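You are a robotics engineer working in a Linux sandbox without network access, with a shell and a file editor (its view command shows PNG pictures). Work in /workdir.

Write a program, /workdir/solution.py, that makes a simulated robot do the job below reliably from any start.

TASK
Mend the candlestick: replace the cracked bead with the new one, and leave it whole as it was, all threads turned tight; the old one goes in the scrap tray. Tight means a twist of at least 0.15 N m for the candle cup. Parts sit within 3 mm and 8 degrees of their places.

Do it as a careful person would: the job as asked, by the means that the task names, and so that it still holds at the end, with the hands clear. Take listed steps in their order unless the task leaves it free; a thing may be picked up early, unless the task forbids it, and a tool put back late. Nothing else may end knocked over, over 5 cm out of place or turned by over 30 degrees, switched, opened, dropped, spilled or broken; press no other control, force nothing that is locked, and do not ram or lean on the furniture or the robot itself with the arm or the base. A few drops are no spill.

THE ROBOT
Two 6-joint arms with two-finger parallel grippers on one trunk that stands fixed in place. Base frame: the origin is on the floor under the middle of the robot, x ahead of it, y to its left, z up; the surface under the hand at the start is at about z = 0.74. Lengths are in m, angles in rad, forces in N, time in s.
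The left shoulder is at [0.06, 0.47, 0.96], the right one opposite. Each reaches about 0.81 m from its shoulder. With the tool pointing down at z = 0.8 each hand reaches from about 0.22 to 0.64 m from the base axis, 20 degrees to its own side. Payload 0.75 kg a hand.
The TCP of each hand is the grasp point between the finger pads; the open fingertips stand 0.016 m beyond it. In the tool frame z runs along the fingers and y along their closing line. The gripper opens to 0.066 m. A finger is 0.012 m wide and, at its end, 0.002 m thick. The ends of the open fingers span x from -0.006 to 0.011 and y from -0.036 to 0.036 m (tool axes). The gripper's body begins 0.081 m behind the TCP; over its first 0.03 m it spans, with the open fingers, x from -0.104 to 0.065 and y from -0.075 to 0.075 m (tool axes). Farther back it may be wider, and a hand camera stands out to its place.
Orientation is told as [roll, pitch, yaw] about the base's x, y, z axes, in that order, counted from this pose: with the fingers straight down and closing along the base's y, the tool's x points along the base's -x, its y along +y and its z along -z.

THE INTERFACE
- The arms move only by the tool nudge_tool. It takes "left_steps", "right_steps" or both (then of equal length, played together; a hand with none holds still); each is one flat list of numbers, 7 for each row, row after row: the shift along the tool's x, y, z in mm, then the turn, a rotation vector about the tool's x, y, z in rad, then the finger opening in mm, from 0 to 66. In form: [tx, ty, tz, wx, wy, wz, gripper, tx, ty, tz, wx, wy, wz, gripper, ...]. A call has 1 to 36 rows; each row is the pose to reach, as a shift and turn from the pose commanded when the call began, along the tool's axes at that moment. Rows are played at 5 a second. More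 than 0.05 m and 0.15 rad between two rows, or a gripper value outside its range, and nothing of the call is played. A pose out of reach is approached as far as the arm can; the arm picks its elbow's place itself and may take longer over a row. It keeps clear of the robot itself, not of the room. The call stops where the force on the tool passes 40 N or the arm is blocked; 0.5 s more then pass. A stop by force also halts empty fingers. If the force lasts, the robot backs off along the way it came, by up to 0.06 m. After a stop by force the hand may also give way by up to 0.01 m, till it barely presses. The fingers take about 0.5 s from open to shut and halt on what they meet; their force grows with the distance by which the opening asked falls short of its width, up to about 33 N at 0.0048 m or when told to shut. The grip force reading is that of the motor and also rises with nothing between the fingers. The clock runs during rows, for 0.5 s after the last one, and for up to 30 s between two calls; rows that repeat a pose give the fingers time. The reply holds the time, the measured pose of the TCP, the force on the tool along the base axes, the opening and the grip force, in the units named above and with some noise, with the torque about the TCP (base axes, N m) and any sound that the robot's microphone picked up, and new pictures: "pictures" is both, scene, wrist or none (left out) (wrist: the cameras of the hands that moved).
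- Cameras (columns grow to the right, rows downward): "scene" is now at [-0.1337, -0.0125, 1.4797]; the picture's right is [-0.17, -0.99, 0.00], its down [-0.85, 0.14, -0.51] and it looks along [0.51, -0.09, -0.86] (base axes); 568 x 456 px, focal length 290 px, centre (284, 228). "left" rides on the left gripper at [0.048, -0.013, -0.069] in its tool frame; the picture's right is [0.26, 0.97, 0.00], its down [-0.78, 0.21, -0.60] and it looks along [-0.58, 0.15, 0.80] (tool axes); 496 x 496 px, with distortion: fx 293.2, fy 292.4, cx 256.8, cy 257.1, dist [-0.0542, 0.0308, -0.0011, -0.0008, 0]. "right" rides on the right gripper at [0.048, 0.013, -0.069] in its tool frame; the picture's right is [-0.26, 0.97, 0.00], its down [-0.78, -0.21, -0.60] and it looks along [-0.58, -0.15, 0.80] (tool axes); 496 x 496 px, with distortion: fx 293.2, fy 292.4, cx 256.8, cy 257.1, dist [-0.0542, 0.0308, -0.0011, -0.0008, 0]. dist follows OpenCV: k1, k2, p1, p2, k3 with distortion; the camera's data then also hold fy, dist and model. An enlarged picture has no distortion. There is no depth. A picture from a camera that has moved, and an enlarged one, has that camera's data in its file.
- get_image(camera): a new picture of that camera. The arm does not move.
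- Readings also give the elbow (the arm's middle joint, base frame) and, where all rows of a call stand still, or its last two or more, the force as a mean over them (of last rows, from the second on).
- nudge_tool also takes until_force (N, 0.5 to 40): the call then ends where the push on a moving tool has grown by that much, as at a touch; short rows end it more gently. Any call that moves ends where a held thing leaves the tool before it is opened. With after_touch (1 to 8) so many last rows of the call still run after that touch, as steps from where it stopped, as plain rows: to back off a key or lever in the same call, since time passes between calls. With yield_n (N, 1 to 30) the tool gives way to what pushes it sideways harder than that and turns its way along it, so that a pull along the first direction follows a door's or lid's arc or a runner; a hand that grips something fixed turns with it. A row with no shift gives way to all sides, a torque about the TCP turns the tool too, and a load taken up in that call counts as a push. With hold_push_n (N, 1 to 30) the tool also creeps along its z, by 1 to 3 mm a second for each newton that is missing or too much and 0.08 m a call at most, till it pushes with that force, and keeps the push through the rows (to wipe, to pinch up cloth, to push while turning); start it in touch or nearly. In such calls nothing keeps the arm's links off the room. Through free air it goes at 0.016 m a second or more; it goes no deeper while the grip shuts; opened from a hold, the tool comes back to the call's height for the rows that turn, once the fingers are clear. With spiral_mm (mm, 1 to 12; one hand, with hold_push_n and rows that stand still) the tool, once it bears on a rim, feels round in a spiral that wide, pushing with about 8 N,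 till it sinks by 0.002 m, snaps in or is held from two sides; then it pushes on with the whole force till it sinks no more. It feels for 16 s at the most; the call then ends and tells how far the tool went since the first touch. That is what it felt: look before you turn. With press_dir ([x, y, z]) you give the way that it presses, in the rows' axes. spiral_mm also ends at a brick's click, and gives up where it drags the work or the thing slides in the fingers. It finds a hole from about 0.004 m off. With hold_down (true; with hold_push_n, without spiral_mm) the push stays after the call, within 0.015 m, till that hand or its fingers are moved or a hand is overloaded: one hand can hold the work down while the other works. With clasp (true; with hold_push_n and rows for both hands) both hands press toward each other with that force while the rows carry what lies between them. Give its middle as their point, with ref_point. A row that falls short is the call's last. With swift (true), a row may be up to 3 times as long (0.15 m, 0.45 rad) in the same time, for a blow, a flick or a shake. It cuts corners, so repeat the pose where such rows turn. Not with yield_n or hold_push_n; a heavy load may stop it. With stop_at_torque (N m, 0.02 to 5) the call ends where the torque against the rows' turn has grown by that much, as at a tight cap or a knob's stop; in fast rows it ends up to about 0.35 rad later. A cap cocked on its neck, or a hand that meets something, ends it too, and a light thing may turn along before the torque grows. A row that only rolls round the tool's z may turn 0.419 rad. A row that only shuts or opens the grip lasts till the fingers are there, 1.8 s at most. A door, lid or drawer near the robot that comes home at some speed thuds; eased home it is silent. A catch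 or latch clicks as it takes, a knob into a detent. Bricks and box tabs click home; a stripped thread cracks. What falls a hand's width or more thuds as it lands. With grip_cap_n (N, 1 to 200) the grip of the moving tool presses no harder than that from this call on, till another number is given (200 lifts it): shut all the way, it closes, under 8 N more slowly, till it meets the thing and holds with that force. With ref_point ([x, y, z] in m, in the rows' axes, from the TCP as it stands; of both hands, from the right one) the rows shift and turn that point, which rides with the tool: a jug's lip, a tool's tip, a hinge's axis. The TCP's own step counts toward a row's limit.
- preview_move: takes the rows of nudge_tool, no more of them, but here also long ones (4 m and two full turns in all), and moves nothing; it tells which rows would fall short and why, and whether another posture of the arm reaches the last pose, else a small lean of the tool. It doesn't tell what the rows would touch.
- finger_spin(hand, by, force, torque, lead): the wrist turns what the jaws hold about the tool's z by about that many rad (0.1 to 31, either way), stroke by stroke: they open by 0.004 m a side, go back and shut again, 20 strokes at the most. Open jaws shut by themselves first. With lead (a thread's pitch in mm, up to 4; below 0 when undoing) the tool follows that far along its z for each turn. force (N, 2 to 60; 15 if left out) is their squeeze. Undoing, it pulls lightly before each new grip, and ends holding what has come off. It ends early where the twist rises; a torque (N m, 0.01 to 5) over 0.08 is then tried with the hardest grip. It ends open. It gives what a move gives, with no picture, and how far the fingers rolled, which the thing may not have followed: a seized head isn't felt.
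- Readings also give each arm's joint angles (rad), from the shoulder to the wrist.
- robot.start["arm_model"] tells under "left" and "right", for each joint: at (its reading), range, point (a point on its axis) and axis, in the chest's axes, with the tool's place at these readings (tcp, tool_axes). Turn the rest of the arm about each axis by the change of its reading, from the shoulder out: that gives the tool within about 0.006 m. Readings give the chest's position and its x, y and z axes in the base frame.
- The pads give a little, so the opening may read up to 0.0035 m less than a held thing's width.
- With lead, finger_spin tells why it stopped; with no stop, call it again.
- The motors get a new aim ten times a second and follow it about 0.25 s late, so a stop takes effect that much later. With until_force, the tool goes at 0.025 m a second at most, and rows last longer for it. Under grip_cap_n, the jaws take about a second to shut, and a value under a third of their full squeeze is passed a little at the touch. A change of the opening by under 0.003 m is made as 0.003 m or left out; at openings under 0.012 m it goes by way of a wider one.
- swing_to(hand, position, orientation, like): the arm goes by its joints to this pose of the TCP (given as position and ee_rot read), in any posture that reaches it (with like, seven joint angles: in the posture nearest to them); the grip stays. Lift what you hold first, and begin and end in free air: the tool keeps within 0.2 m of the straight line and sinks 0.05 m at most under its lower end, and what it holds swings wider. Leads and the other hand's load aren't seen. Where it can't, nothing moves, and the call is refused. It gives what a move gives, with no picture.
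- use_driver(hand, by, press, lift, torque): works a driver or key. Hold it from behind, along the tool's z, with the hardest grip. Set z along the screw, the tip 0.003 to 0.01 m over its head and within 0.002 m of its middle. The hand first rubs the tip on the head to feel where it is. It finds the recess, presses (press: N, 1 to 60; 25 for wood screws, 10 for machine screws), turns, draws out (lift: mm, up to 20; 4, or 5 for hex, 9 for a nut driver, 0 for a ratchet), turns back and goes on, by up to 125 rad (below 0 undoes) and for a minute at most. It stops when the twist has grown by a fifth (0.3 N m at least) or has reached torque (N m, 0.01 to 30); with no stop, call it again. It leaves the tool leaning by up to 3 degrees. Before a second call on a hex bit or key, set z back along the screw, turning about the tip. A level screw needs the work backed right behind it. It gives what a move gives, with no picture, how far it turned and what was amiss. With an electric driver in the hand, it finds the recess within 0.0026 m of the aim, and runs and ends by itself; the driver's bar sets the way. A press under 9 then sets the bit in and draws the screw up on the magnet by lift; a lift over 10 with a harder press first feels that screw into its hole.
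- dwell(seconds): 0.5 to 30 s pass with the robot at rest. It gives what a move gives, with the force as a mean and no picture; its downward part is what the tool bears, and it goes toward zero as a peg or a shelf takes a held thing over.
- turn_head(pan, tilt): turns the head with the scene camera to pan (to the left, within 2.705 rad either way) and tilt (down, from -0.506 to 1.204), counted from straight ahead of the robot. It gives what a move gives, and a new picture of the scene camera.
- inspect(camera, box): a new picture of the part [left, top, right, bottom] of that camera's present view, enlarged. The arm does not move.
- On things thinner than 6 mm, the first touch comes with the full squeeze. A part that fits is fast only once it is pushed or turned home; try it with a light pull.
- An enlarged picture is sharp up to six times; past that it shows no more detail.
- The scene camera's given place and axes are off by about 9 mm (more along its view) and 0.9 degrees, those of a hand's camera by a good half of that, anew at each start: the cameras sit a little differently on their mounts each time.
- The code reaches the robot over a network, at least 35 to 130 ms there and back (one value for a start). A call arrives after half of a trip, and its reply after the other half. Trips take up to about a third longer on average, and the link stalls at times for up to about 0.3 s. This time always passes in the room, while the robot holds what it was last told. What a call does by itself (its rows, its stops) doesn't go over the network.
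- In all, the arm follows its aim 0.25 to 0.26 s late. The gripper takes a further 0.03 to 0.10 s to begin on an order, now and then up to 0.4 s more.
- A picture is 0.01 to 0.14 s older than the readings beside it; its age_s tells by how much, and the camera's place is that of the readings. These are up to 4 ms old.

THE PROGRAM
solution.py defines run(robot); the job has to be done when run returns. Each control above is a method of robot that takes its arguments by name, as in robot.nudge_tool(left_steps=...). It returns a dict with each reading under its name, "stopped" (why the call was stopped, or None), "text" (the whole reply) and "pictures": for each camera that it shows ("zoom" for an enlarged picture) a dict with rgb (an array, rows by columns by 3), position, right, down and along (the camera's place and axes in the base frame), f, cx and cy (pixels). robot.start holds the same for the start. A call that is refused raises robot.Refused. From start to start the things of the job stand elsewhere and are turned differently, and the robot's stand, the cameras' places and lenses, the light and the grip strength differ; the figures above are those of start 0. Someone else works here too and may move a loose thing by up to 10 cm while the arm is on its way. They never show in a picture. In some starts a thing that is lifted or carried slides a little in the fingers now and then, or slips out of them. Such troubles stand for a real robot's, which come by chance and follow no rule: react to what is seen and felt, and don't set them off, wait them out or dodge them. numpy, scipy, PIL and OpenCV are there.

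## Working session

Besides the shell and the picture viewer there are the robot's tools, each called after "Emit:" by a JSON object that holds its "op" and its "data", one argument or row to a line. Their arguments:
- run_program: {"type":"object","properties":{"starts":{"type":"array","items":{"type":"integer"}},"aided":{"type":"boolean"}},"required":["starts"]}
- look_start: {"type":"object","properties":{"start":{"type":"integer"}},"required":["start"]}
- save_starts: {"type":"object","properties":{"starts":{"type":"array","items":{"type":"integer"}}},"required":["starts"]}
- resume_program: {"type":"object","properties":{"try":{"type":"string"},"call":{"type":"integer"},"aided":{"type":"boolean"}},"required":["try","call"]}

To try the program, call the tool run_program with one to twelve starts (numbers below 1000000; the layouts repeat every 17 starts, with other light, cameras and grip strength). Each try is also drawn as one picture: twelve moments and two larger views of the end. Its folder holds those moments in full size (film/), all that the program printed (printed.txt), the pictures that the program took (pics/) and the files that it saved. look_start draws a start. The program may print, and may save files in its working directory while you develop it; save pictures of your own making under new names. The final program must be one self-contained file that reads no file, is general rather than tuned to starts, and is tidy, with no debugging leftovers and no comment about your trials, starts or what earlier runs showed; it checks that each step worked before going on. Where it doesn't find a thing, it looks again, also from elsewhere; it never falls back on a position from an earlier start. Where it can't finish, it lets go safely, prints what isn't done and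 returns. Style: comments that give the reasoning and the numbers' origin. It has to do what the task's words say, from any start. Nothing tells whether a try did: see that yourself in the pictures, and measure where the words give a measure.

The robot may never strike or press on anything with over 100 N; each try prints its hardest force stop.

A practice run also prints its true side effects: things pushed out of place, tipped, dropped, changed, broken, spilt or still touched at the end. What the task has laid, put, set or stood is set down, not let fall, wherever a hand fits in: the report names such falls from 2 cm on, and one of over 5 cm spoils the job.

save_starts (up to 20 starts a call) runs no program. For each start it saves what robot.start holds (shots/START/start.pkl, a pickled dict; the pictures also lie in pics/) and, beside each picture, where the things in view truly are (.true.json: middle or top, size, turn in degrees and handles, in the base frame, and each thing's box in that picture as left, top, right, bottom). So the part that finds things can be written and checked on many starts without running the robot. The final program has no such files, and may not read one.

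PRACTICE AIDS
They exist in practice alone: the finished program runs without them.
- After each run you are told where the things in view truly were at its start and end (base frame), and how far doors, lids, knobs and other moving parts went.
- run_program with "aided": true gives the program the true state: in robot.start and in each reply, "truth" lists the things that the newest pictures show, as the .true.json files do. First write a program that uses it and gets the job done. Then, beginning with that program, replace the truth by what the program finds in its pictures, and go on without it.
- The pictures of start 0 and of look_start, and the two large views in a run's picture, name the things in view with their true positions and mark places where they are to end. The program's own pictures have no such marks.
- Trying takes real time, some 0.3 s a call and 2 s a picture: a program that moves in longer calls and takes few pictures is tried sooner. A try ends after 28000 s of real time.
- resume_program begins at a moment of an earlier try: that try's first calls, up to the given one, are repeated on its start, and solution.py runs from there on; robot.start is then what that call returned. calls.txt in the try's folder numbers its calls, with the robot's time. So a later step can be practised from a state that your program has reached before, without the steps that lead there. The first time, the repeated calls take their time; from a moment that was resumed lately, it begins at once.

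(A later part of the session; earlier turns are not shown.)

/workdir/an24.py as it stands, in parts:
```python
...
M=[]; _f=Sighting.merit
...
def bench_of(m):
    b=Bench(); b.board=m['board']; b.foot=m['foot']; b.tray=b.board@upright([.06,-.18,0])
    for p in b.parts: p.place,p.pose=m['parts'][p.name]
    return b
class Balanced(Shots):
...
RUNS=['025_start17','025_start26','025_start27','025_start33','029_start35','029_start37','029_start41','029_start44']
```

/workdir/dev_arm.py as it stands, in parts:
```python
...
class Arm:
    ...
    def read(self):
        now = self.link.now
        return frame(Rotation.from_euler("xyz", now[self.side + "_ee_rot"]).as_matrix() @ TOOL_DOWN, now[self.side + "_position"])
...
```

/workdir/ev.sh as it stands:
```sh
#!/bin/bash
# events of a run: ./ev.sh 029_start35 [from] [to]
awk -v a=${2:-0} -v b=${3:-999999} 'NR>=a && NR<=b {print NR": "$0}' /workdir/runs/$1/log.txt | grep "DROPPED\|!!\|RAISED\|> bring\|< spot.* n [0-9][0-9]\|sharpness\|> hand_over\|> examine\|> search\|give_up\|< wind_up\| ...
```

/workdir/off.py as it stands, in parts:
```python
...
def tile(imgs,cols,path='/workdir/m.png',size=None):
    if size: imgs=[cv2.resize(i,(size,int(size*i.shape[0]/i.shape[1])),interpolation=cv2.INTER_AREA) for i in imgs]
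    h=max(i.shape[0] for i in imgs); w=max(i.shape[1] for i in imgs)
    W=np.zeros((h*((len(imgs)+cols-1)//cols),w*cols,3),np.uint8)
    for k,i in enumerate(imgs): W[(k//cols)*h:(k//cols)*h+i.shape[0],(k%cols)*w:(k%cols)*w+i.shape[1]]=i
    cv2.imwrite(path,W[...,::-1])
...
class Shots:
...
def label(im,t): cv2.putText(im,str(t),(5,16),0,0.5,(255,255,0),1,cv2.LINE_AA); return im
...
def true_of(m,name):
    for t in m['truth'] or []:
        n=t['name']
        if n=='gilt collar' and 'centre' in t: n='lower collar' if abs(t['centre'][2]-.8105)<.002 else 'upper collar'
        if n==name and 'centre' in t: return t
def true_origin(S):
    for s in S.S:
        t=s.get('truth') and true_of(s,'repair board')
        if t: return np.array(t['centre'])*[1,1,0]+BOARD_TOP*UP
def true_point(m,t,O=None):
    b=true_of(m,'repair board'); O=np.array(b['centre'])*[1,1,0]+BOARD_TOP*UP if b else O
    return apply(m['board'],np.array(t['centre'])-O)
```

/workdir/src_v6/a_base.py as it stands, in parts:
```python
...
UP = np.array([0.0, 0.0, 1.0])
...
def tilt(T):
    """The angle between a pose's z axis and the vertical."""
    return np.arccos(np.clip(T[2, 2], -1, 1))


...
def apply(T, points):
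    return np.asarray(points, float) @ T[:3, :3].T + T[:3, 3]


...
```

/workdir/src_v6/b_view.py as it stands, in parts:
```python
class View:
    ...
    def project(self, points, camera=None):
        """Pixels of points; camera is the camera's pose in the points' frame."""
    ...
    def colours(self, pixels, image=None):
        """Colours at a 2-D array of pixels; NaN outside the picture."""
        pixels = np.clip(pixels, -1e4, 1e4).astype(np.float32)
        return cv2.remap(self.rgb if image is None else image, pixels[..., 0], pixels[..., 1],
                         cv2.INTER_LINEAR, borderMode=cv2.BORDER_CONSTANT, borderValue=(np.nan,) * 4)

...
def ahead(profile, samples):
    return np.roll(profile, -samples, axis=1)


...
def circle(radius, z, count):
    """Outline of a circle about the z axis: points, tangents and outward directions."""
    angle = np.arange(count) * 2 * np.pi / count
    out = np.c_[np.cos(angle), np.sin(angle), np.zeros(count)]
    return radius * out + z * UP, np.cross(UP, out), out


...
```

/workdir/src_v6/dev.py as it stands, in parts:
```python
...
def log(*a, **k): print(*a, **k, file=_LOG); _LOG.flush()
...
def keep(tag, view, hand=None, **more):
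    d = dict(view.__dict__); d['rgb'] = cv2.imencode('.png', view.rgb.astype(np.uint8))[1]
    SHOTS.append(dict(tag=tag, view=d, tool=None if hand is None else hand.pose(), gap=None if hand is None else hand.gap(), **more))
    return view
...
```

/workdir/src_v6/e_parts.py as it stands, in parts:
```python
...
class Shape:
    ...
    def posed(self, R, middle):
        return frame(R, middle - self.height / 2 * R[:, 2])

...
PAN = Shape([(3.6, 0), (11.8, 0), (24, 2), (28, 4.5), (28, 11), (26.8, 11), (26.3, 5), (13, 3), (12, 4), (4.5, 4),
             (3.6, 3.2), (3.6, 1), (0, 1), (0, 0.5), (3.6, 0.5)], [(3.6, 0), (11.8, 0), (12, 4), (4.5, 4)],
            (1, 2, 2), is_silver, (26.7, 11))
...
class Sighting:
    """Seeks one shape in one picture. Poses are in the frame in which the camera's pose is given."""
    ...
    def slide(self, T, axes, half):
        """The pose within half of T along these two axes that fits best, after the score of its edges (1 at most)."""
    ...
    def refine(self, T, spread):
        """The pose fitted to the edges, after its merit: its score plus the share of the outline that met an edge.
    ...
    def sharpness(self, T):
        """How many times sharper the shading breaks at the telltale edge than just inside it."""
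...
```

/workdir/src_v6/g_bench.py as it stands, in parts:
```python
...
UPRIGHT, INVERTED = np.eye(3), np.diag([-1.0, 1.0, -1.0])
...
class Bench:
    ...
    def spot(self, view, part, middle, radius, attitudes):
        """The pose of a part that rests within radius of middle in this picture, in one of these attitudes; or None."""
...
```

```bash
cd /workdir; for s in 18 22; do echo == $s; ./ev.sh 030_start$s; done
```

```text
== 18
26: > bring (new bead, on the bench) #24
28: > examine (new bead) #24
32: < spot new bead r 0.03 n 34 mid [ 8. 138. 12.8] axis [0. 0. 1.]  [1.73 1.71 1.41 1.39] cpu 3.6
35: > at_foot (unscrew, 8) #28
103: > bring (candle cup, on the bench) #76
137: > bring (drip pan, on the bench) #94
161: DROPPED drip pan [ -2. -12.3 155.7]
167: > search (drip pan) #110
171: < spot drip pan r 0.15 n 14 mid [-41.3 -58.1 5.3] axis [ 0.02 0.08 -1. ]  [1.71 1.71 1.71 1.71] cpu 5.8
173: > examine (drip pan) #112
177: < spot drip pan r 0.03 n 14 mid [-39. -56.9 5.6] axis [ 0. 0. -1.]  [1.09 1. 0.98 0.98] cpu 4.5
179: < sharpness 4.98
181: > bring (upper collar, on the bench) #116
202: !! call 127 nudge_tool None ['heard: thud']
204: DROPPED upper collar [ -46.9 -165.9 146.7]
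209: > search (upper collar) #129
212: < spot upper collar r 0.15 n 14 mid [ -47.5 -178.9 4.5] axis [ 0. 0. -1.]  [1.62 1.59 1.59 1.59] cpu 4.3
214: > examine (upper collar) #131
218: < spot upper collar r 0.03 n 14 mid [ -47.6 -178.5 4.4] axis [ 0. 0. -1.]  [1.44 1.43 1.42 1.41] cpu 1.3
220: < sharpness 0.75
222: > bring (cracked bead, in the tray) #135
256: > bring (new bead, on the rod) #153
279: DROPPED new bead [ 7.8 124. 150.3]
284: > search (new bead) #169
288: < spot new bead r 0.15 n 34 none  [0.72 0.71 0.71 0.71] cpu 1.5
292: < spot new bead r 0.4 n 34 mid [-41.9 56.2 14.3] axis [ 0.72 0.69 -0.07]  [1.59 1.59 1.57 1.57] cpu 2.2
294: > examine (new bead) #174
298: < spot new bead r 0.03 n 34 mid [-41.7 55.4 13.9] axis [-0.72 -0.69 -0.01]  [1.75 1.75 1.75 1.74] cpu 4.0
331: > examine (new bead) #197
335: < spot new bead r 0.03 n 34 mid [ -91.3 -223. 12.6] axis [0. 0. 1.]  [1.82 1.75 1.74 1.35] cpu 3.8
352: > hand_over (right, new bead) #209
393: > examine (new bead) #237
397: < spot new bead r 0.03 n 34 mid [-92.2 58.6 12.9] axis [ 0. 0. -1.]  [1.84 1.84 1.36 1.34] cpu 3.6
438: > bring (upper collar, on the rod) #265
476: > bring (drip pan, on the rod) #287
482: < sight RAISED Setback: it isn't where it was
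487: > search (drip pan) #291
491: < spot drip pan r 0.15 n 14 mid [-40.7 -56.4 5.4] axis [ 0. 0. -1.]  [1.3 1.29 1.29 1.28] cpu 4.0
493: > examine (drip pan) #293
497: < spot drip pan r 0.03 n 14 mid [-38.9 -56.9 5.6] axis [ 0. 0. -1.]  [1.03 0.98 0.97 0.97] cpu 5.0
499: < sharpness 0.95
517: !! call 310 nudge_tool stopped in row 12 (right hand): the held thing left the tool
524: > search (drip pan) #313
528: < spot drip pan r 0.15 n 14 mid [-37.2 -59.3 5.4] axis [ 0. 0. -1.]  [1.36 1.36 1.35 1.35] cpu 3.4
530: > examine (drip pan) #315
534: < spot drip pan r 0.03 n 14 mid [-37.4 -57.1 5.7] axis [ 0. 0. -1.]  [1.08 1.01 0.99 0.98] cpu 4.7
536: < sharpness 4.42
542: < sight RAISED Setback: it isn't where it was
547: > search (drip pan) #323
551: < spot drip pan r 0.15 n 14 mid [ -30.9 -120.6 5.3] axis [ 0. 0. -1.]  [1.29 1.25 1.18 1.12] cpu 4.1
553: > examine (drip pan) #325
557: < spot drip pan r 0.03 n 14 mid [ -31.2 -120.4 5.3] axis [ 0. 0. -1.]  [1.19 1.17 1.14 0.95] cpu 3.5
559: < sharpness 4.16
565: < sight RAISED Setback: it isn't where it was
570: > search (drip pan) #333
574: < spot drip pan r 0.15 n 14 mid [ -31.4 -120.1 5.5] axis [ 0. 0. -1.]  [1.28 1.25 1.24 1.23] cpu 3.8
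576: > examine (drip pan) #335
580: < spot drip pan r 0.03 n 14 mid [ -31. -120.3 5.3] axis [ 0. 0. -1.]  [1.23 1.23 1.19 1.11] cpu 4.3
582: < sharpness 3.65
588: < sight RAISED Setback: it isn't where it was
593: > search (drip pan) #343
596: < spot drip pan r 0.15 n 14 mid [ -31.3 -120.5 5.4] axis [ 0. 0. -1.]  [1.5 1.48 1.48 1.48] cpu 3.4
598: > examine (drip pan) #345
602: < spot drip pan r 0.03 n 14 mid [ -31.3 -120.2 5.3] axis [ 0. 0. -1.]  [1.19 1.13 1.12 0.95] cpu 4.2
604: < sharpness 3.77
610: < sight RAISED Setback: it isn't where it was
615: > search (drip pan) #353
619: < spot drip pan r 0.15 n 14 mid [ -31. -120.3 5.4] axis [ 0. 0. -1.]  [1.29 1.29 1.26 1.2 ] cpu 4.1
621: > examine (drip pan) #355
625: < spot drip pan r 0.03 n 14 mid [ -31.1 -120.5 5.3] axis [ 0. 0. -1.]  [1.22 1.2 1.2 1.16] cpu 3.8
627: < sharpness 4.10
633: < sight RAISED Setback: it isn't where it was
638: > search (drip pan) #363
642: < spot drip pan r 0.15 n 14 mid [ -31.3 -120. 5.4] axis [ 0. 0. -1.]  [1.35 1.32 1.26 1.26] cpu 3.7
644: > examine (drip pan) #365
648: < spot drip pan r 0.03 n 14 mid [ -31.2 -120.4 5.3] axis [ 0. 0. -1.]  [1.18 1.16 1.14 1.14] cpu 4.0
650: < sharpness 3.81
656: < sight RAISED Setback: it isn't where it was
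661: > search (drip pan) #373
664: < spot drip pan r 0.15 n 14 mid [ -31.2 -120.6 5.4] axis [ 0. 0. -1.]  [1.51 1.5 1.49 1.49] cpu 3.2
666: > examine (drip pan) #375
670: < spot drip pan r 0.03 n 14 mid [ -31.1 -120.3 5.3] axis [ 0. 0. -1.]  [1.21 1.21 1.2 1.14] cpu 3.7
672: < sharpness 4.11
678: < sight RAISED Setback: it isn't where it was
683: > search (drip pan) #383
687: < spot drip pan r 0.15 n 14 mid [ -31. -120.2 5.4] axis [ 0. 0. -1.]  [1.26 1.23 1.17 1.11] cpu 3.7
689: > examine (drip pan) #385
693: < spot drip pan r 0.03 n 14 mid [ -31.1 -120.4 5.3] axis [ 0. 0. -1.]  [1.23 1.22 1.13 1.12] cpu 3.8
695: < sharpness 3.83
701: < sight RAISED Setback: it isn't where it was
706: > search (drip pan) #393
710: < spot drip pan r 0.15 n 14 mid [ -31.4 -120.1 5.5] axis [ 0. 0. -1.]  [1.31 1.28 1.27 1.27] cpu 3.8
712: > examine (drip pan) #395
716: < spot drip pan r 0.03 n 14 mid [ -31.2 -120.3 5.3] axis [ 0. 0. -1.]  [1.27 1.25 1.24 1.09] cpu 4.1
718: < sharpness 3.53
724: < sight RAISED Setback: it isn't where it was
729: > search (drip pan) #403
732: < spot drip pan r 0.15 n 14 mid [ -31.3 -120.8 5.4] axis [ 0. 0. -1.]  [1.52 1.51 1.5 1.49] cpu 3.7
734: > examine (drip pan) #405
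738: < spot drip pan r 0.03 n 14 mid [ -31.4 -120.4 5.4] axis [ 0. 0. -1.]  [1.21 1.13 1.13 1.08] cpu 3.8
740: < sharpness 3.53
746: < sight RAISED Setback: it isn't where it was
751: > search (drip pan) #413
755: < spot drip pan r 0.15 n 14 mid [ -31. -120.2 5.4] axis [ 0. 0. -1.]  [1.3 1.27 1.27 1.26] cpu 4.1
757: > examine (drip pan) #415
761: < spot drip pan r 0.03 n 14 mid [ -31.2 -120.4 5.3] axis [ 0. 0. -1.]  [1.21 1.19 1.15 1.15] cpu 3.7
763: < sharpness 0.52
780: > hand_over (right, drip pan) #428
781: !! call 429 nudge_tool stopped in row 15 (right hand): the held thing left the tool
784: < hand_over RAISED Setback: the right arm stopped short (stopped in row 15 (right hand): the held thing left the tool
788: > search (drip pan) #431
792: < spot drip pan r 0.15 n 14 mid [-179.4 -37.3 -6.5] axis [ 0. 0. -1.]  [1.41 1.38 1.38 1.33] cpu 4.7
794: > examine (drip pan) #433
798: < spot drip pan r 0.03 n 14 none  [0.79 0.76 0.71 0.67] cpu 4.4
799: < spot drip pan r 0.11 n 14 none  [0.94 0.94 0.94 0.94] cpu 4.6
803: < spot drip pan r 0.03 n 14 mid [-179.4 -37.3 -6.9] axis [ 0. 0. -1.]  [1.24 1.23 1.14 1.08] cpu 3.3
805: < sharpness 0.66
815: < sight RAISED Setback: it isn't where it was
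820: > search (drip pan) #447
824: < spot drip pan r 0.15 n 14 none  [1.04 0.94 0.93 0.8 ] cpu 6.1
828: < spot drip pan r 0.4 n 14 none  [1.27 0.97 0.96 0.78] cpu 11.8
832: < spot drip pan r 0.2 n 14 mid [-178.8 -37.2 -6.6] axis [ 0. 0. -1.]  [1.26 1.24 1.24 1.22] cpu 4.0
834: > examine (drip pan) #454
838: < spot drip pan r 0.03 n 14 none  [0.76 0.76 0.72 0.69] cpu 4.2
839: < spot drip pan r 0.11 n 14 none  [0.94 0.93 0.92 0.91] cpu 4.9
843: < spot drip pan r 0.03 n 14 mid [-179.4 -37.3 -6.9] axis [ 0. 0. -1.]  [1.2 1.16 1.1 1.1 ] cpu 3.5
845: < sharpness 0.69
855: < sight RAISED Setback: it isn't where it was
861: > give_up () #468
866: END 470 1033.7 real 1733 cpu 293
== 22
26: > bring (new bead, on the bench) #24
28: > examine (new bead) #24
32: < spot new bead r 0.03 n 34 mid [-28.7 129.2 12.5] axis [0. 0. 1.]  [1.65 1.64 1.34 1.32] cpu 3.9
35: > at_foot (unscrew, 8) #28
108: > bring (candle cup, on the bench) #81
133: !! call 96 nudge_tool None ['heard: thud']
134: !! call 97 nudge_tool None ['heard: thud, thud, thud']
136: DROPPED candle cup [-31. -53.7 150. ]
141: > search (candle cup) #98
145: < spot candle cup r 0.15 n 34 none  [0.78 0.77 0.77 0.75] cpu 10.0
149: < spot candle cup r 0.4 n 34 none  [0.93 0.91 0.86 0.84] cpu 37.3
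153: < spot candle cup r 0.2 n 34 none  [1.01 1. 0.98 0.97] cpu 4.5
156: < spot candle cup r 0.2 n 34 none  [0.93 0.93 0.93 0.93] cpu 9.8
160: < spot candle cup r 0.2 n 34 none  [1.04 0.99 0.97 0.95] cpu 5.3
163: < spot candle cup r 0.2 n 34 none  [0.48 0.46 0.46 0.45] cpu 1.9
168: < spot candle cup r 0.2 n 34 none  [0.91 0.91 0.86 0.82] cpu 7.3
172: < spot candle cup r 0.2 n 34 mid [267.7 2.6 8. ] axis [0.86 0.51 0.09]  [1.09 0.97 0.84 0.83] cpu 7.6
174: > examine (candle cup) #116
179: < spot candle cup r 0.03 n 34 none  [0.42 0.39 0.39 0.38] cpu 10.9
180: < spot candle cup r 0.11 n 34 none  [0.99 0.99 0.83 0.82] cpu 9.7
184: < spot candle cup r 0.03 n 34 none  [0.54 0.53 0.52 0.5 ] cpu 9.7
185: < spot candle cup r 0.11 n 34 none  [0.56 0.55 0.54 0.53] cpu 6.6
189: < spot candle cup r 0.03 n 34 none  [0.86 0.86 0.86 0.86] cpu 12.8
190: < spot candle cup r 0.11 n 34 none  [0.93 0.81 0.79 0.79] cpu 7.8
195: < spot candle cup r 0.03 n 34 none  [0.48 0.48 0.47 0.45] cpu 11.3
196: < spot candle cup r 0.11 n 34 none  [1.16 1.04 1.04 1.02] cpu 9.3
197: < examine RAISED Setback: it isn't where it seemed to be
200: > search (candle cup) #131
204: < spot candle cup r 0.15 n 34 none  [0.78 0.77 0.76 0.75] cpu 11.7
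208: < spot candle cup r 0.4 n 34 none  [0.94 0.91 0.86 0.85] cpu 36.5
212: < spot candle cup r 0.2 n 34 none  [1.09 1.04 0.98 0.98] cpu 5.1
215: < spot candle cup r 0.2 n 34 none  [0.92 0.92 0.92 0.92] cpu 8.2
219: < spot candle cup r 0.2 n 34 none  [1.05 1.01 0.78 0.77] cpu 6.0
222: < spot candle cup r 0.2 n 34 none  [0.6 0.53 0.45 0.42] cpu 2.7
227: < spot candle cup r 0.2 n 34 none  [0.9 0.9 0.88 0.88] cpu 5.9
231: < spot candle cup r 0.2 n 34 none  [0.95 0.93 0.92 0.91] cpu 5.5
234: < spot candle cup r 0.2 n 34 none  [0.92 0.92 0.92 0.86] cpu 6.5
238: < spot candle cup r 0.2 n 34 none  [0.94 0.84 0.79 0.75] cpu 7.9
239: < search RAISED Setback: it is nowhere else, so it may be where it seemed to be after all
242: > search (candle cup) #154
246: < spot candle cup r 0.15 n 34 none  [0.94 0.93 0.93 0.86] cpu 8.8
250: < spot candle cup r 0.4 n 34 none  [0.92 0.9 0.87 0.87] cpu 38.7
254: < spot candle cup r 0.2 n 34 none  [1. 0.99 0.88 0.88] cpu 4.9
257: < spot candle cup r 0.2 n 34 none  [0.91 0.91 0.91 0.91] cpu 9.4
261: < spot candle cup r 0.2 n 34 none  [1.02 1.01 1. 0.98] cpu 4.3
264: < spot candle cup r 0.2 n 34 none  [0.64 0.6 0.51 0.5 ] cpu 2.6
269: < spot candle cup r 0.2 n 34 none  [0.92 0.92 0.83 0.83] cpu 7.4
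273: < spot candle cup r 0.2 n 34 none  [1.23 1.22 1.04 0.94] cpu 8.5
276: < spot candle cup r 0.2 n 34 none  [0.9 0.89 0.89 0.85] cpu 6.9
280: < spot candle cup r 0.2 n 34 none  [1.03 1.02 0.86 0.85] cpu 8.9
281: < search RAISED Trouble: the candle cup isn't to be found
282: < bring RAISED Trouble: the candle cup isn't to be found
283: > give_up () #176
288: END 178 728.5 real 1292 cpu 381
```

```bash
cd /workdir; sed -n '167,180p;476,546p' runs/030_start18/log.txt | sed 's/  */ /g' | sed 's/| foot.*| pan/| pan/; s/| collar.*//' | cut -c1-210
```

```text
 > search (drip pan) #110 t=226.4 r=482
 < travel r #111 to [ 2.4 -58. 170. ] miss 0.8 0.2 0.002 F [3.5, 4.5, 1.1] gap 0.0661 gf 0.1 twist 0.89 q [ 0.82 0.5 1.31 0.06 1.34 -0.8 ]
 < look shot 27 board True fingers 2 tcp [ 3.6 -58. 170.4] gap 0.0661 | pan [-40. -58. 8.] y82.0 t175 
 < see_on_rod drip pan None merits [0.]
 < spot drip pan r 0.15 n 14 mid [-41.3 -58.1 5.3] axis [ 0.02 0.08 -1. ] merits [1.71 1.71 1.71 1.71] cpu 5.8
CHECKPOINT 112_examine_pan 112
 > examine (drip pan) #112 t=231.7 r=496
 < travel r #113 to [ -78.4 -105.3 150. ] miss 1.3 0.4 0.002 F [0.3, -0.4, -0.2] gap 0.0661 gf 0.0 twist 0.00 q [0.9 0.25 1.78 0.06 1.13 0.09]
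 < look shot 28 board True fingers 2 tcp [ -79.7 -105. 149.9] gap 0.0661 | pan [-40. -58. 8.] y82.0 t175 
 < enlarge shot 29
 < spot drip pan r 0.03 n 14 mid [-39. -56.9 5.6] axis [ 0. 0. -1.] merits [1.09 1. 0.98 0.98] cpu 4.5
 < enlarge shot 30
 < sharpness 4.98
CHECKPOINT 116_bring_collar 116
 > bring (drip pan, on the rod) #287 t=612.2 r=1078
 > plan (drip pan, on the rod) #287 t=612.2 r=1078
 < plan (right, H[ 5.2 0. 19.1]z[-0.3 0. -0.96], T[-40.9 -60.5 19.8]z[ 0.09 0.28 -0.96])
 > pick (right, H[ 5.2 0. 19.1]z[-0.3 0. -0.96], T[-40.9 -60.5 19.8]z[ 0.09 0.28 -0.96], drip pan) #287 t=612.2 r=1080
 < travel r #288 to [-40.9 -60.5 59.8] miss 1.1 -0.9 0.006 F [-0.5, -0.2, 0.1] gap 0.0658 gf 0.0 twist 0.35 q [ 0.84 0.44 1.87 0.27 0.58 -0.48]
 < look shot 87 board True fingers 2 tcp [-41.5 -61.4 58.5] gap 0.0658 | pan [-40. -58. 8.] y82.0 t175 
 < sight RAISED Setback: it isn't where it was
 < pick RAISED Setback: it isn't where it was
 > recover (right) #289 t=617.3 r=1087
 < grip (66.0,) F [-1.8, -0.6, -0.2] gap 0.0658 gf 0.1
 < move r #291 to [-41.5 -61.4 70. ] miss 1.4 0.3 0.005 F [0.9, 1.3, -1.6] gap 0.0658 gf 0.1
 > search (drip pan) #291 t=621.0 r=1090
 < travel r #292 to [ -32.9 -119.3 170. ] miss 1.3 0.6 0.008 F [-2.3, -2.3, -2.4] gap 0.0658 gf 0.1 twist 0.90 q [ 0.78 0.28 1.67 0.06 1.21 -0.81]
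 < look shot 88 board True fingers 2 tcp [ -31.8 -120.4 170.7] gap 0.0658 | pan [-40. -58. 8.] y82.0 t175 
 < see_on_rod drip pan None merits [0.]
 < spot drip pan r 0.15 n 14 mid [-40.7 -56.4 5.4] axis [ 0. 0. -1.] merits [1.3 1.29 1.29 1.28] cpu 4.0
CHECKPOINT 293_examine_pan 293
 > examine (drip pan) #293 t=623.6 r=1099
 < travel r #294 to [ -77.8 -103.6 150. ] miss 2.7 1.8 0.008 F [-0.4, -1.2, -0.5] gap 0.0658 gf 0.0 twist 0.00 q [0.9 0.26 1.77 0.05 1.13 0.09]
 < look shot 89 board True fingers 2 tcp [ -76.6 -100.9 151.7] gap 0.0658 | pan [-40. -58. 8.] y82.0 t175 
 < enlarge shot 90
 < spot drip pan r 0.03 n 14 mid [-38.9 -56.9 5.6] axis [ 0. 0. -1.] merits [1.03 0.98 0.97 0.97] cpu 5.0
 < enlarge shot 91
 < sharpness 0.95
 > plan (drip pan, on the rod) #297 t=630.8 r=1119
 < plan (right, H[0.8 0. 9. ]z[0.3 0. 0.96], T[-40.1 -58.4 20. ]z[ 0.17 0.24 -0.96])
 > pick (right, H[0.8 0. 9. ]z[0.3 0. 0.96], T[-40.1 -58.4 20. ]z[ 0.17 0.24 -0.96], drip pan) #297 t=630.8 r=1122
 < travel r #298 to [-40.1 -58.4 60. ] miss 2.0 -0.8 0.006 F [-2.1, -1.5, 0.9] gap 0.0658 gf 0.1 twist 0.04 q [0.89 0.44 1.88 0.08 0.55 0.04]
 < look shot 92 board True fingers 2 tcp [-41.9 -58.3 59.1] gap 0.0658 | pan [-40. -58. 8.] y82.0 t175 
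 < sight drip pan on the bench mid [-38.3 -56.7 5.6] off [ 0.6 0.2 -0.1] foot [ 0.5 -0.7 0. ]
 < move r #300 to [-39.4 -58.3 59.9] miss 1.0 0.3 0.002 F [0.9, -0.1, -0.8] gap 0.0658 gf 0.1
 < move r #301 to [-39.4 -58.3 19.9] miss 0.4 -0.8 0.003 F [0.2, -1.2, 0.5] gap 0.0658 gf 0.0
 < look shot 93 board True fingers 2 tcp [-39.9 -58.3 18.9] gap 0.0658 | pan [-40. -58. 8.] y82.0 t175 
 < sight drip pan on the bench mid [-40.3 -58.4 6.2] off [-2. -1.7 0.6] foot [ 0.5 -0.7 0. ]
 < move r #303 to [-41.5 -59.9 20.5] miss 1.8 -0.5 0.004 F [2.6, 4.8, -1.5] gap 0.0658 gf 0.1
 < move r #304 to [-41.5 -59.9 20.5] miss 1.1 -0.9 0.005 F [1.7, 3.1, -1.7] gap 0.0658 gf 0.1
 < move r #305 to [-41.5 -59.9 20.5] miss 1.3 0.4 0.002 F [1.4, 1.6, -2.0] gap 0.0658 gf 0.1
 < move r #306 to [-41.5 -59.9 20.5] miss 2.2 0.1 0.007 F [-0.7, -0.7, 0.6] gap 0.0658 gf 0.0
 < move r #307 to [-41.5 -59.9 20.5] miss 1.6 -0.7 0.006 F [-1.1, -3.1, 0.5] gap 0.0658 gf 0.2
 < move r #308 to [-41.5 -59.9 20.5] miss 0.6 0.5 0.004 F [-0.8, -0.7, -0.9] gap 0.0658 gf 0.0
 < grip (0, 15) F [1.5, 2.0, 0.7] gap 0.0549 gf 16.0
 !! call 310 nudge_tool stopped in row 12 (right hand): the held thing left the tool; the commanded pose is now the measured one ['stopped in row 12 (right hand): the held thing left the tool; the commanded pos
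 < play RAISED Setback: the right arm stopped short (stopped in row 12 (right hand): the held thing left the tool; the commanded pose is now the measured one)
 < move RAISED Setback: the right arm stopped short (stopped in row 12 (right hand): the held thing left the tool; the commanded pose is now the measured one)
 < pick RAISED Setback: the right arm stopped short (stopped in row 12 (right hand): the held thing left the tool; the commanded pose is now the measured one)
 > recover (right) #310 t=659.1 r=1149
 < grip (66.0,) F [-1.6, -0.6, -0.5] gap 0.0655 gf 0.1
 < move r #312 to [-39. -60. 70.] miss 0.4 -1.1 0.002 F [2.0, 1.3, -1.4] gap 0.0655 gf 0.2
 > search (drip pan) #313 t=662.6 r=1152
 < travel r #314 to [-97.9 -64.8 170. ] miss 2.0 3.3 0.012 F [-0.9, 0.1, -1.0] gap 0.0655 gf 0.1 twist -0.90 q [0.99 0.28 1.65 0.05 1.22 1. ]
 < look shot 94 board True fingers 2 tcp [-96.1 -64.2 173.6] gap 0.0655 | pan [-39. -59. 8.] y81.0 t175 
 < see_on_rod drip pan None merits [0.]
 < spot drip pan r 0.15 n 14 mid [-37.2 -59.3 5.4] axis [ 0. 0. -1.] merits [1.36 1.36 1.35 1.35] cpu 3.4
CHECKPOINT 315_examine_pan 315
 > examine (drip pan) #315 t=665.8 r=1160
 < travel r #316 to [ -74.8 -106.1 150. ] miss 0.5 -0.2 0.003 F [2.9, 3.4, 0.1] gap 0.0655 gf 0.1 twist 0.00 q [0.88 0.25 1.78 0.05 1.13 0.1 ]
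 < look shot 95 board True fingers 2 tcp [ -74.3 -106.4 149.7] gap 0.0655 | pan [-39. -59. 8.] y81.0 t175 
 < enlarge shot 96
 < spot drip pan r 0.03 n 14 mid [-37.4 -57.1 5.7] axis [ 0. 0. -1.] merits [1.08 1.01 0.99 0.98] cpu 4.7
 < enlarge shot 97
 < sharpness 4.42
 > plan (drip pan, on the rod) #319 t=672.5 r=1177
 < plan (right, H[ 5.2 0. 19.1]z[-0.3 0. -0.96], T[-41.5 -61.9 20. ]z[ 0.09 0.28 -0.96])
 > pick (right, H[ 5.2 0. 19.1]z[-0.3 0. -0.96], T[-41.5 -61.9 20. ]z[ 0.09 0.28 -0.96], drip pan) #319 t=672.5 r=1178
 < travel r #320 to [-41.5 -61.9 60. ] miss 2.5 -2.1 0.011 F [0.3, 1.3, 0.6] gap 0.0655 gf 0.1 twist 0.35 q [ 0.84 0.44 1.88 0.26 0.58 -0.47]
 < look shot 98 board True fingers 2 tcp [-43.8 -62.5 57.6] gap 0.0655 | pan [ -31. -120. 5.] y70.0 t180 
 < sight RAISED Setback: it isn't where it was
 < pick RAISED Setback: it isn't where it was
 > recover (right) #321 t=681.3 r=1184
 < grip (66.0,) F [1.8, 1.7, 0.3] gap 0.0655 gf 0.1
 < move r #323 to [-43.8 -62.5 70. ] miss 0.2 -0.5 0.005 F [0.5, 0.9, -1.3] gap 0.0655 gf 0.0
```

```bash
cd /workdir; cat > an27.py <<'E'
exec(open('/workdir/off.py').read())
S=Shots('030_start18'); ims=[]
for k,d in enumerate(S.S):
    if 'showing' in d:
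        v=S[k]; T=d['showing']
        t=true_of(d,'drip pan')
        if np.linalg.norm(true_point(d,t,true_origin(S))-T[:3,3])>0.03: continue
        s=Sighting(v,v.pose,PAN).sharpness(T)
        im=(255*(v.rgb/255).clip(0,1)**0.8).astype(np.uint8).copy()
        print(k,im.shape,round(s,2),t['tilt'])
        ims.append(label(cv2.resize(im,(400,400)),f"{k} s{s:.1f} t{t['tilt']}"))
tile([ims[i] for i in (0,1,2,3,4,-3,-2,-1)],4)
E
python3 an27.py
```

```text
30 (496, 496, 3) 5.03 175
91 (496, 496, 3) 0.92 175
97 (496, 496, 3) 4.37 175
102 (496, 496, 3) 4.09 180
107 (496, 496, 3) 3.65 180
112 (496, 496, 3) 3.73 180
117 (496, 496, 3) 4.13 180
122 (496, 496, 3) 3.77 180
127 (496, 496, 3) 4.08 180
132 (496, 496, 3) 3.78 180
137 (496, 496, 3) 3.53 180
142 (496, 496, 3) 3.55 180
147 (496, 496, 3) 0.51 180
156 (496, 496, 3) 0.67 180
166 (496, 496, 3) 0.67 180
```

View /workdir/m.png

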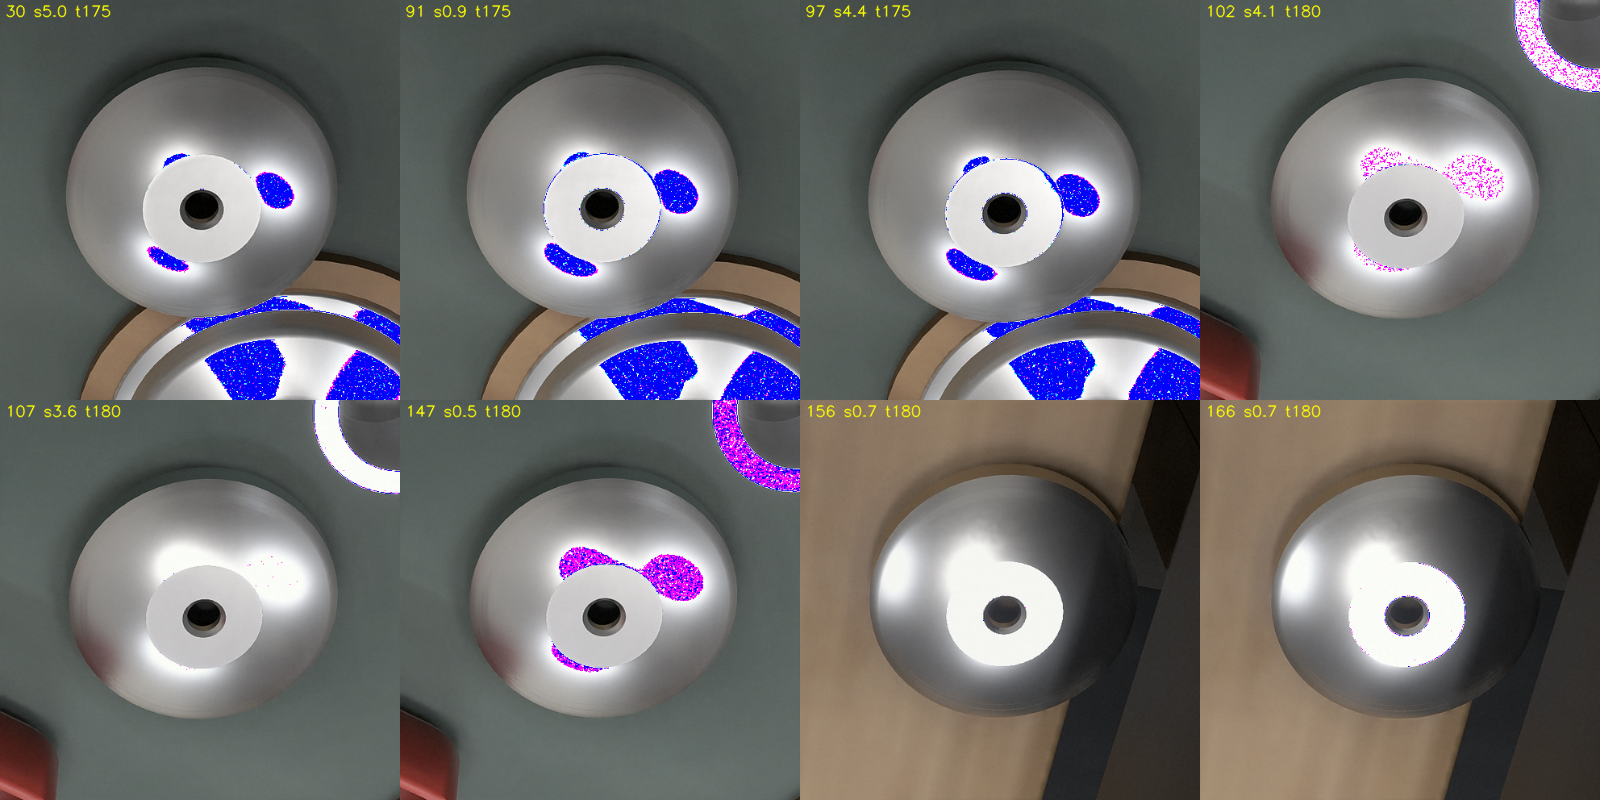

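```bash
cd /workdir; sed -i "s/view.rgb.astype(np.uint8))\[1\]/view.rgb.clip(0, 255).astype(np.uint8))[1]/" src/dev.py; cat an24.py | head -40; ls runs | tail -30 | tr '\n' ' '
```

```text
exec(open('/workdir/off.py').read())
import time
M=[]; _f=Sighting.merit
def merit(s,T,met): r=_f(s,T,met); M.append(r); return r
Sighting.merit=merit
def bench_of(m):
    b=Bench(); b.board=m['board']; b.foot=m['foot']; b.tray=b.board@upright([.06,-.18,0])
    for p in b.parts: p.place,p.pose=m['parts'][p.name]
    return b
class Balanced(Shots):
    def __init__(s,n):
        Shots.__init__(s,n); s.link=Link.__new__(Link); s.link.gains={}; s.O=true_origin(s)
        for k,m in enumerate(s.S[:12]):
            if m.get('side'): s.link.balance(m['side'],Shots.__getitem__(s,k),m['board'])
        s.link.balance('scene',Shots.__getitem__(s,0),s.S[1]['board'])
    def __getitem__(s,k):
        v=Shots.__getitem__(s,k); j=k
        while s.S[j]['tag'].startswith('zoom'): j-=1
        v.rgb=v.rgb*s.link.gains.get(s.S[j].get('side','scene'),1); v.base=s.S[j]; return v
RUNS=['025_start17','025_start26','025_start27','025_start33','029_start35','029_start37','029_start41','029_start44']
021_start16 021_start2 021_start6 021_start7 021_start9 022_start1 023_start0 023_start1 023_start2 023_start3 023_start4 023_start5 023_start6 023_start7 024_start7 025_start17 025_start26 025_start27 025_start33 026_start26 027_start26 028_start26 029_start35 029_start37 029_start41 029_start44 030_start18 030_start22 030_start24 030_start38 
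```

```bash
cd /workdir; for s in 24 38; do echo == $s; ./ev.sh 030_start$s; done | cut -c1-120
```

```text
== 24
26: > bring (new bead, on the bench) #24
28: > examine (new bead) #24
32: < spot new bead r 0.03 n 34 mid [ 88.6 116.2 12.8] axis [ 0. 0. -1.]  [1.63 1.6 1.58 1.58] cpu 4.3
35: > at_foot (unscrew, 8) #28
121: > bring (candle cup, on the bench) #89
144: !! call 102 nudge_tool None ['heard: thud']
146: DROPPED candle cup [ -64.7 -128. 174.3]
151: > search (candle cup) #104
155: < spot candle cup r 0.15 n 34 none  [0.91 0.89 0.89 0.88] cpu 12.2
159: < spot candle cup r 0.4 n 34 mid [ -77.4 -116.3 13.1] axis [-0.88 0.47 -0.01]  [1.21 1.2 1.2 1.18] cpu 49.0
161: > examine (candle cup) #109
165: < spot candle cup r 0.03 n 34 mid [ -76.6 -117.8 13.1] axis [-0.84 0.54 -0.03]  [1.29 1.28 1.28 0.89] cpu 4.7
167: > bring (drip pan, on the bench) #112
189: DROPPED drip pan [ -5.6 -22.4 147.3]
195: > search (drip pan) #126
199: < spot drip pan r 0.15 n 14 mid [-21.8 -66.9 5.4] axis [ 0. 0. -1.]  [1.36 1.36 1.35 1.35] cpu 4.7
201: > examine (drip pan) #128
205: < spot drip pan r 0.03 n 14 mid [-21.5 -64.8 5.4] axis [ 0. 0. -1.]  [1.05 1.02 1.01 1.01] cpu 4.9
207: < sharpness 0.76
209: > bring (upper collar, on the bench) #132
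230: !! call 143 nudge_tool None ['heard: thud']
232: DROPPED upper collar [-18.1 -72.9 149. ]
237: > search (upper collar) #145
241: < spot upper collar r 0.15 n 14 mid [ -10.1 -100.6 5.3] axis [-0.2 0.38 -0.9 ]  [1.68 1.66 1.62 1.62]
243: > examine (upper collar) #147
247: < spot upper collar r 0.03 n 14 mid [ -10.7 -100.9 5.9] axis [ 0.17 -0.39 0.91]  [1.49 1.48 1.47 1.46] cpu 1.3
249: < sharpness 0.81
251: > bring (cracked bead, in the tray) #151
271: !! call 161 nudge_tool None ['heard: thud']
273: DROPPED cracked bead [ 22.3 -59.5 137.3]
278: > search (cracked bead) #163
282: < spot cracked bead r 0.15 n 34 mid [ 46.8 -85.4 8.3] axis [-0.03 0.03 1. ]  [1.58 1.49 1.45 1.43] cpu 1.6
284: > examine (cracked bead) #165
288: < spot cracked bead r 0.03 n 34 mid [ 45.1 -86. 12.8] axis [ 0. 0. -1.]  [1.66 1.66 1.46 1.19] cpu 3.4
316: > examine (cracked bead) #183
320: < spot cracked bead r 0.03 n 34 mid [ 59.3 -180.3 17. ] axis [ 0. 0. -1.]  [1.6 1.6 1.49 1.49] cpu 3.2
322: > bring (new bead, on the rod) #186
328: < sight RAISED Setback: it isn't where it was
333: > search (new bead) #190
337: < spot new bead r 0.15 n 34 none  [0.64 0.64 0.63 0.63]
341: < spot new bead r 0.4 n 34 mid [ 69.4 181.8 13. ] axis [ 0. 0. -1.]  [1.71 1.71 1.69 1.69] cpu 1.7
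343: > examine (new bead) #195
347: < spot new bead r 0.03 n 34 mid [ 70.8 181.5 13.1] axis [0. 0. 1.]  [1.7 1.7 1.39 1.34] cpu 3.8
388: > bring (upper collar, on the rod) #222
429: > bring (drip pan, on the rod) #245
449: > hand_over (right, drip pan) #257
489: > examine (drip pan) #284
493: < spot drip pan r 0.03 n 14 mid [-62.7 130. 5.8] axis [0. 0. 1.]  [1.42 1.42 1.42 1.38] cpu 4.1
495: < sharpness 26.67
536: > bring (candle cup, on the rod) #313
552: > hand_over (right, candle cup) #321
589: > examine (candle cup) #346
594: < spot candle cup r 0.03 n 34 mid [-71.8 96.5 19.3] axis [0. 0. 1.]  [1.6 1.59 1.2 1.2 ] cpu 4.7
631: > at_foot (tighten, 8) #371
701: < wind_up 0.2454
713: > bring (cracked bead, in the tray) #432
715: END 433 1000.5 real 1901 cpu 209
== 38
26: > bring (new bead, on the bench) #24
28: > examine (new bead) #24
33: < spot new bead r 0.03 n 34 mid [33.4 89.4 12.8] axis [0. 0. 1.]  [1.48 1.47 1.27 1.26] cpu 4.6
36: > at_foot (unscrew, 8) #29
105: > bring (candle cup, on the bench) #78
139: > bring (drip pan, on the bench) #96
171: !! call 118 nudge_tool None ['heard: thud']
173: DROPPED drip pan [ -48.9 -178.2 148.8]
178: > search (drip pan) #120
182: < spot drip pan r 0.15 n 14 mid [ -62.5 -160. 8.6] axis [-0.01 -0.07 1. ]  [1.28 1.28 1.27 1.25] cpu 4.2
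184: > examine (drip pan) #122
188: < spot drip pan r 0.03 n 14 mid [ -62. -158.4 5.4] axis [0. 0. 1.]  [1.55 1.55 1.55 1.54] cpu 3.6
190: < sharpness 16.74
192: > bring (upper collar, on the bench) #126
216: DROPPED upper collar [-83.8 -36.2 87.1]
221: > search (upper collar) #141
225: < spot upper collar r 0.15 n 14 mid [-41. -49.4 4.4] axis [ 0. 0. -1.]  [1.68 1.67 1.67 1.67] cpu 2.2
227: > examine (upper collar) #143
231: < spot upper collar r 0.03 n 14 mid [-41.6 -49.4 4.7] axis [-0.03 0.03 1. ]  [1.42 1.41 1.4 1.37] cpu 1.9
233: < sharpness 28.99
235: > bring (cracked bead, in the tray) #147
268: < sight RAISED Setback: it has been moved
276: > bring (new bead, on the rod) #167
296: !! call 179 nudge_tool None ['heard: thud']
298: DROPPED new bead [ 14.2 36.6 150.5]
303: > search (new bead) #181
307: < spot new bead r 0.15 n 34 mid [ 34.5 207.1 13.9] axis [ 0.92 -0.4 -0.01]  [1.47 1.47 1.47 1.45] cpu 1.1
309: > examine (new bead) #183
314: < spot new bead r 0.03 n 34 mid [ 34.7 203.8 13.7] axis [-0.79 0.62 -0.05]  [1.6 1.58 1.58 1.57] cpu 4.1
335: > hand_over (left, new bead) #200
376: > examine (new bead) #229
380: < spot new bead r 0.03 n 34 mid [ -91.6 -222.5 12.7] axis [0. 0. 1.]  [1.73 1.73 1.36 1.36] cpu 3.6
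401: > hand_over (right, new bead) #245
442: > examine (new bead) #273
446: < spot new bead r 0.03 n 34 mid [-92.2 119.5 12.7] axis [0. 0. 1.]  [1.81 1.81 1.36 1.35] cpu 3.9
489: > bring (upper collar, on the rod) #303
496: < sight RAISED Setback: it has been moved
526: > hand_over (right, upper collar) #325
566: > examine (upper collar) #352
570: < spot upper collar r 0.03 n 14 mid [-95.1 116.2 4.5] axis [0. 0. 1.]  [1.41 1.41 1.4 1.4 ] cpu 1.8
572: < sharpness 0.49
600: < thread RAISED Setback: it doesn't go down over the rod
601: < put RAISED Setback: it doesn't go down over the rod
620: > examine (upper collar) #383
624: < spot upper collar r 0.03 n 14 mid [-94.2 -65.7 4.5] axis [0. 0. 1.]  [1.37 1.36 1.35 1.35] cpu 1.9
626: < sharpness 0.50
667: > bring (drip pan, on the rod) #412
705: > bring (candle cup, on the rod) #434
743: > at_foot (tighten, 8) #456
835: < wind_up 0.2699
847: > bring (cracked bead, in the tray) #538
849: END 539 1107.1 real 1973 cpu 151
```

```bash
cd /workdir; cat > an28.py <<'E'
exec(open('/workdir/an24.py').read())
def hyp(v,mid,half=0.006):
    s=Sighting(v,v.pose,PAN); out=[]
    for R in (UPRIGHT,INVERTED):
        _,p=s.slide(PAN.posed(R,mid),np.eye(3)[:2],half)
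        m,p=s.refine(p,[0.001,0.001,0.0003,0.03,0.03]); out.append((m,p))
    return out
for run in RUNS[4:]+['026_start26','027_start26','028_start26','030_start18','030_start24','030_start38']:
    try: S=Shots(run) if run.startswith('030') else Balanced(run)
    except Exception as e: print(run,'x'); continue
    O=true_origin(S); n=0
    for k,d in enumerate(S.S):
        if 'showing' not in d or not d.get('truth'): continue
        t=true_of(d,'drip pan')
        if t is None: continue
        p=true_point(d,t,O)
        if np.linalg.norm(p-d['showing'][:3,3])>0.02: continue
        n+=1
        if run=='030_start18' and 4<n<13: continue
        s=''
        for kk in (k-2,k-1,k):
            v=S[kk]; h=hyp(v,d['point']); s+=f" | {h[0][0]:.2f} {h[1][0]:.2f}"
        print(run,k,'tilt',t['tilt'],s,f"sharp {Sighting(v,v.pose,PAN).sharpness(d['showing']):.1f}")
E
python3 an28.py
```

```text
029_start35 27 tilt 0  | 1.30 1.17 | 1.59 0.99 | 1.69 0.56 sharp 20.3
029_start37 28 tilt 0  | 1.51 1.34 | 1.57 1.01 | 1.67 0.57 sharp 36.3
029_start44 37 tilt 19  | 1.30 1.29 | 1.04 0.91 | 0.79 0.71 sharp 10.0
026_start26 x
030_start18 30 tilt 175  | 0.92 1.32 | 0.57 1.07 | 0.54 0.86 sharp 5.0
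030_start18 91 tilt 175  | 0.86 1.21 | 0.64 1.06 | 0.63 0.94 sharp 0.9
030_start18 97 tilt 175  | 0.85 1.32 | 0.55 1.13 | 0.54 0.97 sharp 4.4
030_start18 102 tilt 180  | 0.90 1.40 | 0.72 1.19 | 0.54 1.12 sharp 4.1
030_start18 147 tilt 180  | 0.89 1.42 | 0.97 1.24 | 0.80 1.20 sharp 0.5
030_start18 156 tilt 180  | 0.97 1.46 | 0.91 1.20 | 0.84 1.21 sharp 0.7
030_start18 166 tilt 180  | 1.03 1.28 | 1.01 1.44 | 0.87 1.21 sharp 0.7
030_start24 32 tilt 175  | 0.94 1.27 | 0.77 1.14 | 0.56 0.97 sharp 0.8
030_start24 86 tilt 0  | 0.00 1.25 | 1.57 0.00 | 1.75 0.98 sharp 23.1
030_start38 30 tilt 0  | 1.38 1.18 | 1.56 1.08 | 1.66 0.84 sharp 16.2
```

```bash
cd /workdir; cat > an28.py <<'E'
exec(open('/workdir/an24.py').read())
for run,ks in (('029_start35',[27]),('029_start37',[28]),('029_start44',[37]),('030_start18',[30,147,156]),('030_start24',[32]),('030_start38',[30])):
    S=Shots(run) if run.startswith('030') else Balanced(run)
    for k in ks:
        d=S.S[k]; b=bench_of(S.S[k-2]); s=''
        for kk in (k-2,k-1):
          for fam in (1,-1):
            M.clear(); r=b.spot(S[kk],b.pan,d['point'],0.03,[R for R in b.pan.attitudes if R[2,2]*fam>0])
            s+=f" {max(M):.2f}/"+('none' if r is None else f"{np.degrees(tilt(r)):.0f}")
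          s+=' |'
        print(run,k,true_of(d,'drip pan')['tilt'],s)
E
python3 an28.py
```

```text
029_start35 27 0  1.38/0 1.23/157 | 1.62/0 1.14/157 |
029_start37 28 0  1.52/3 1.37/157 | 1.57/0 1.08/161 |
029_start44 37 19  1.52/20 1.69/149 | 1.52/20 1.49/147 |
030_start18 30 175  1.30/29 1.34/180 | 0.89/none 1.04/180 |
030_start18 147 180  1.11/14 1.44/180 | 0.91/0 1.21/180 |
030_start18 156 180  1.28/16 1.51/180 | 1.07/10 1.24/180 |
030_start24 32 175  1.25/34 1.37/171 | 1.13/36 1.15/180 |
030_start38 30 0  1.33/0 1.30/158 | 1.56/0 1.11/none |
```

```bash
cd /workdir; cat > an28.py <<'E'
exec(open('/workdir/an24.py').read())
def arcs_of(self,T):
    radius, z = np.array(self.shape.telltale) / 1000
    offsets = np.arange(-60, 21) * 0.00005
    points = apply(T, (radius + offsets)[:, None] * circle(1.0, 0.0, 240)[0][:, None] + z * UP)
    pixels=self.view.project(points, self.camera)
    light = np.log(self.view.colours(pixels).mean(-1) + 12)
    arcs = light.reshape(24, 10, -1).mean(1)
    own=np.nan_to_num(self.view.colours(pixels,self.coloured))[:,74].reshape(24,10).mean(1)
    breaks = np.abs(ahead(arcs, 3) - ahead(arcs, -3) - (ahead(arcs, 9) - ahead(arcs, -9)) / 3)
    at, inside = (breaks[:, first:first + 22].max(1) for first in (49, 15))
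    return at/(np.nanmedian(inside)+.005),own
for run,ks in (('029_start35',[27]),('029_start37',[28]),('029_start44',[37]),('030_start18',[30,91,97,102,107,147,156]),('030_start24',[32,86]),('030_start38',[30])):
    S=Shots(run) if run.startswith('030') else Balanced(run)
    for k in ks:
        d=S.S[k]; v=S[k]; a,own=arcs_of(Sighting(v,v.pose,PAN),d['showing'])
        print(run,k,true_of(d,'drip pan')['tilt'],np.round(np.percentile(a,[10,25,50,75]),1),'own',round(own.mean(),2),np.round(np.percentile(a*(own>.5),[10,25,50,75]),1))
E
python3 an28.py
```

```text
029_start35 27 0 [ 4.8  8.8 20.3 29.6] own 1.0 [ 4.8  8.8 20.3 29.6]
029_start37 28 0 [ 4.9  8.8 36.3 45.9] own 1.0 [ 4.9  8.8 36.3 45.9]
029_start44 37 19 [ 2.1  4.  10.  12. ] own 1.0 [ 2.1  4.  10.  12. ]
030_start18 30 175 [ 0.7  1.5  5.  23.6] own 0.55 [0.  0.  0.6 1.5]
030_start18 91 175 [0.3 0.5 0.9 4.1] own 0.58 [0.  0.  0.3 0.7]
030_start18 97 175 [ 0.5  1.   4.4 25.1] own 0.54 [0.  0.  0.4 1.1]
030_start18 102 180 [ 0.9  1.5  4.1 16.2] own 0.52 [0.  0.  0.1 1.5]
030_start18 107 180 [ 0.7  1.5  3.6 15.3] own 0.51 [0.  0.  0.6 1.7]
030_start18 147 180 [0.3 0.4 0.5 0.7] own 0.46 [0.  0.  0.  0.3]
030_start18 156 180 [0.2 0.3 0.7 1.1] own 0.29 [0.  0.  0.  0.1]
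030_start24 32 175 [0.5 0.6 0.8 1.1] own 0.64 [0.  0.  0.5 0.8]
030_start24 86 0 [11.3 17.  23.1 31.6] own 0.51 [ 0.   0.   0.  29.8]
030_start38 30 0 [ 2.2 11.7 16.2 39.6] own 1.0 [ 2.2 11.7 16.2 39.6]
```

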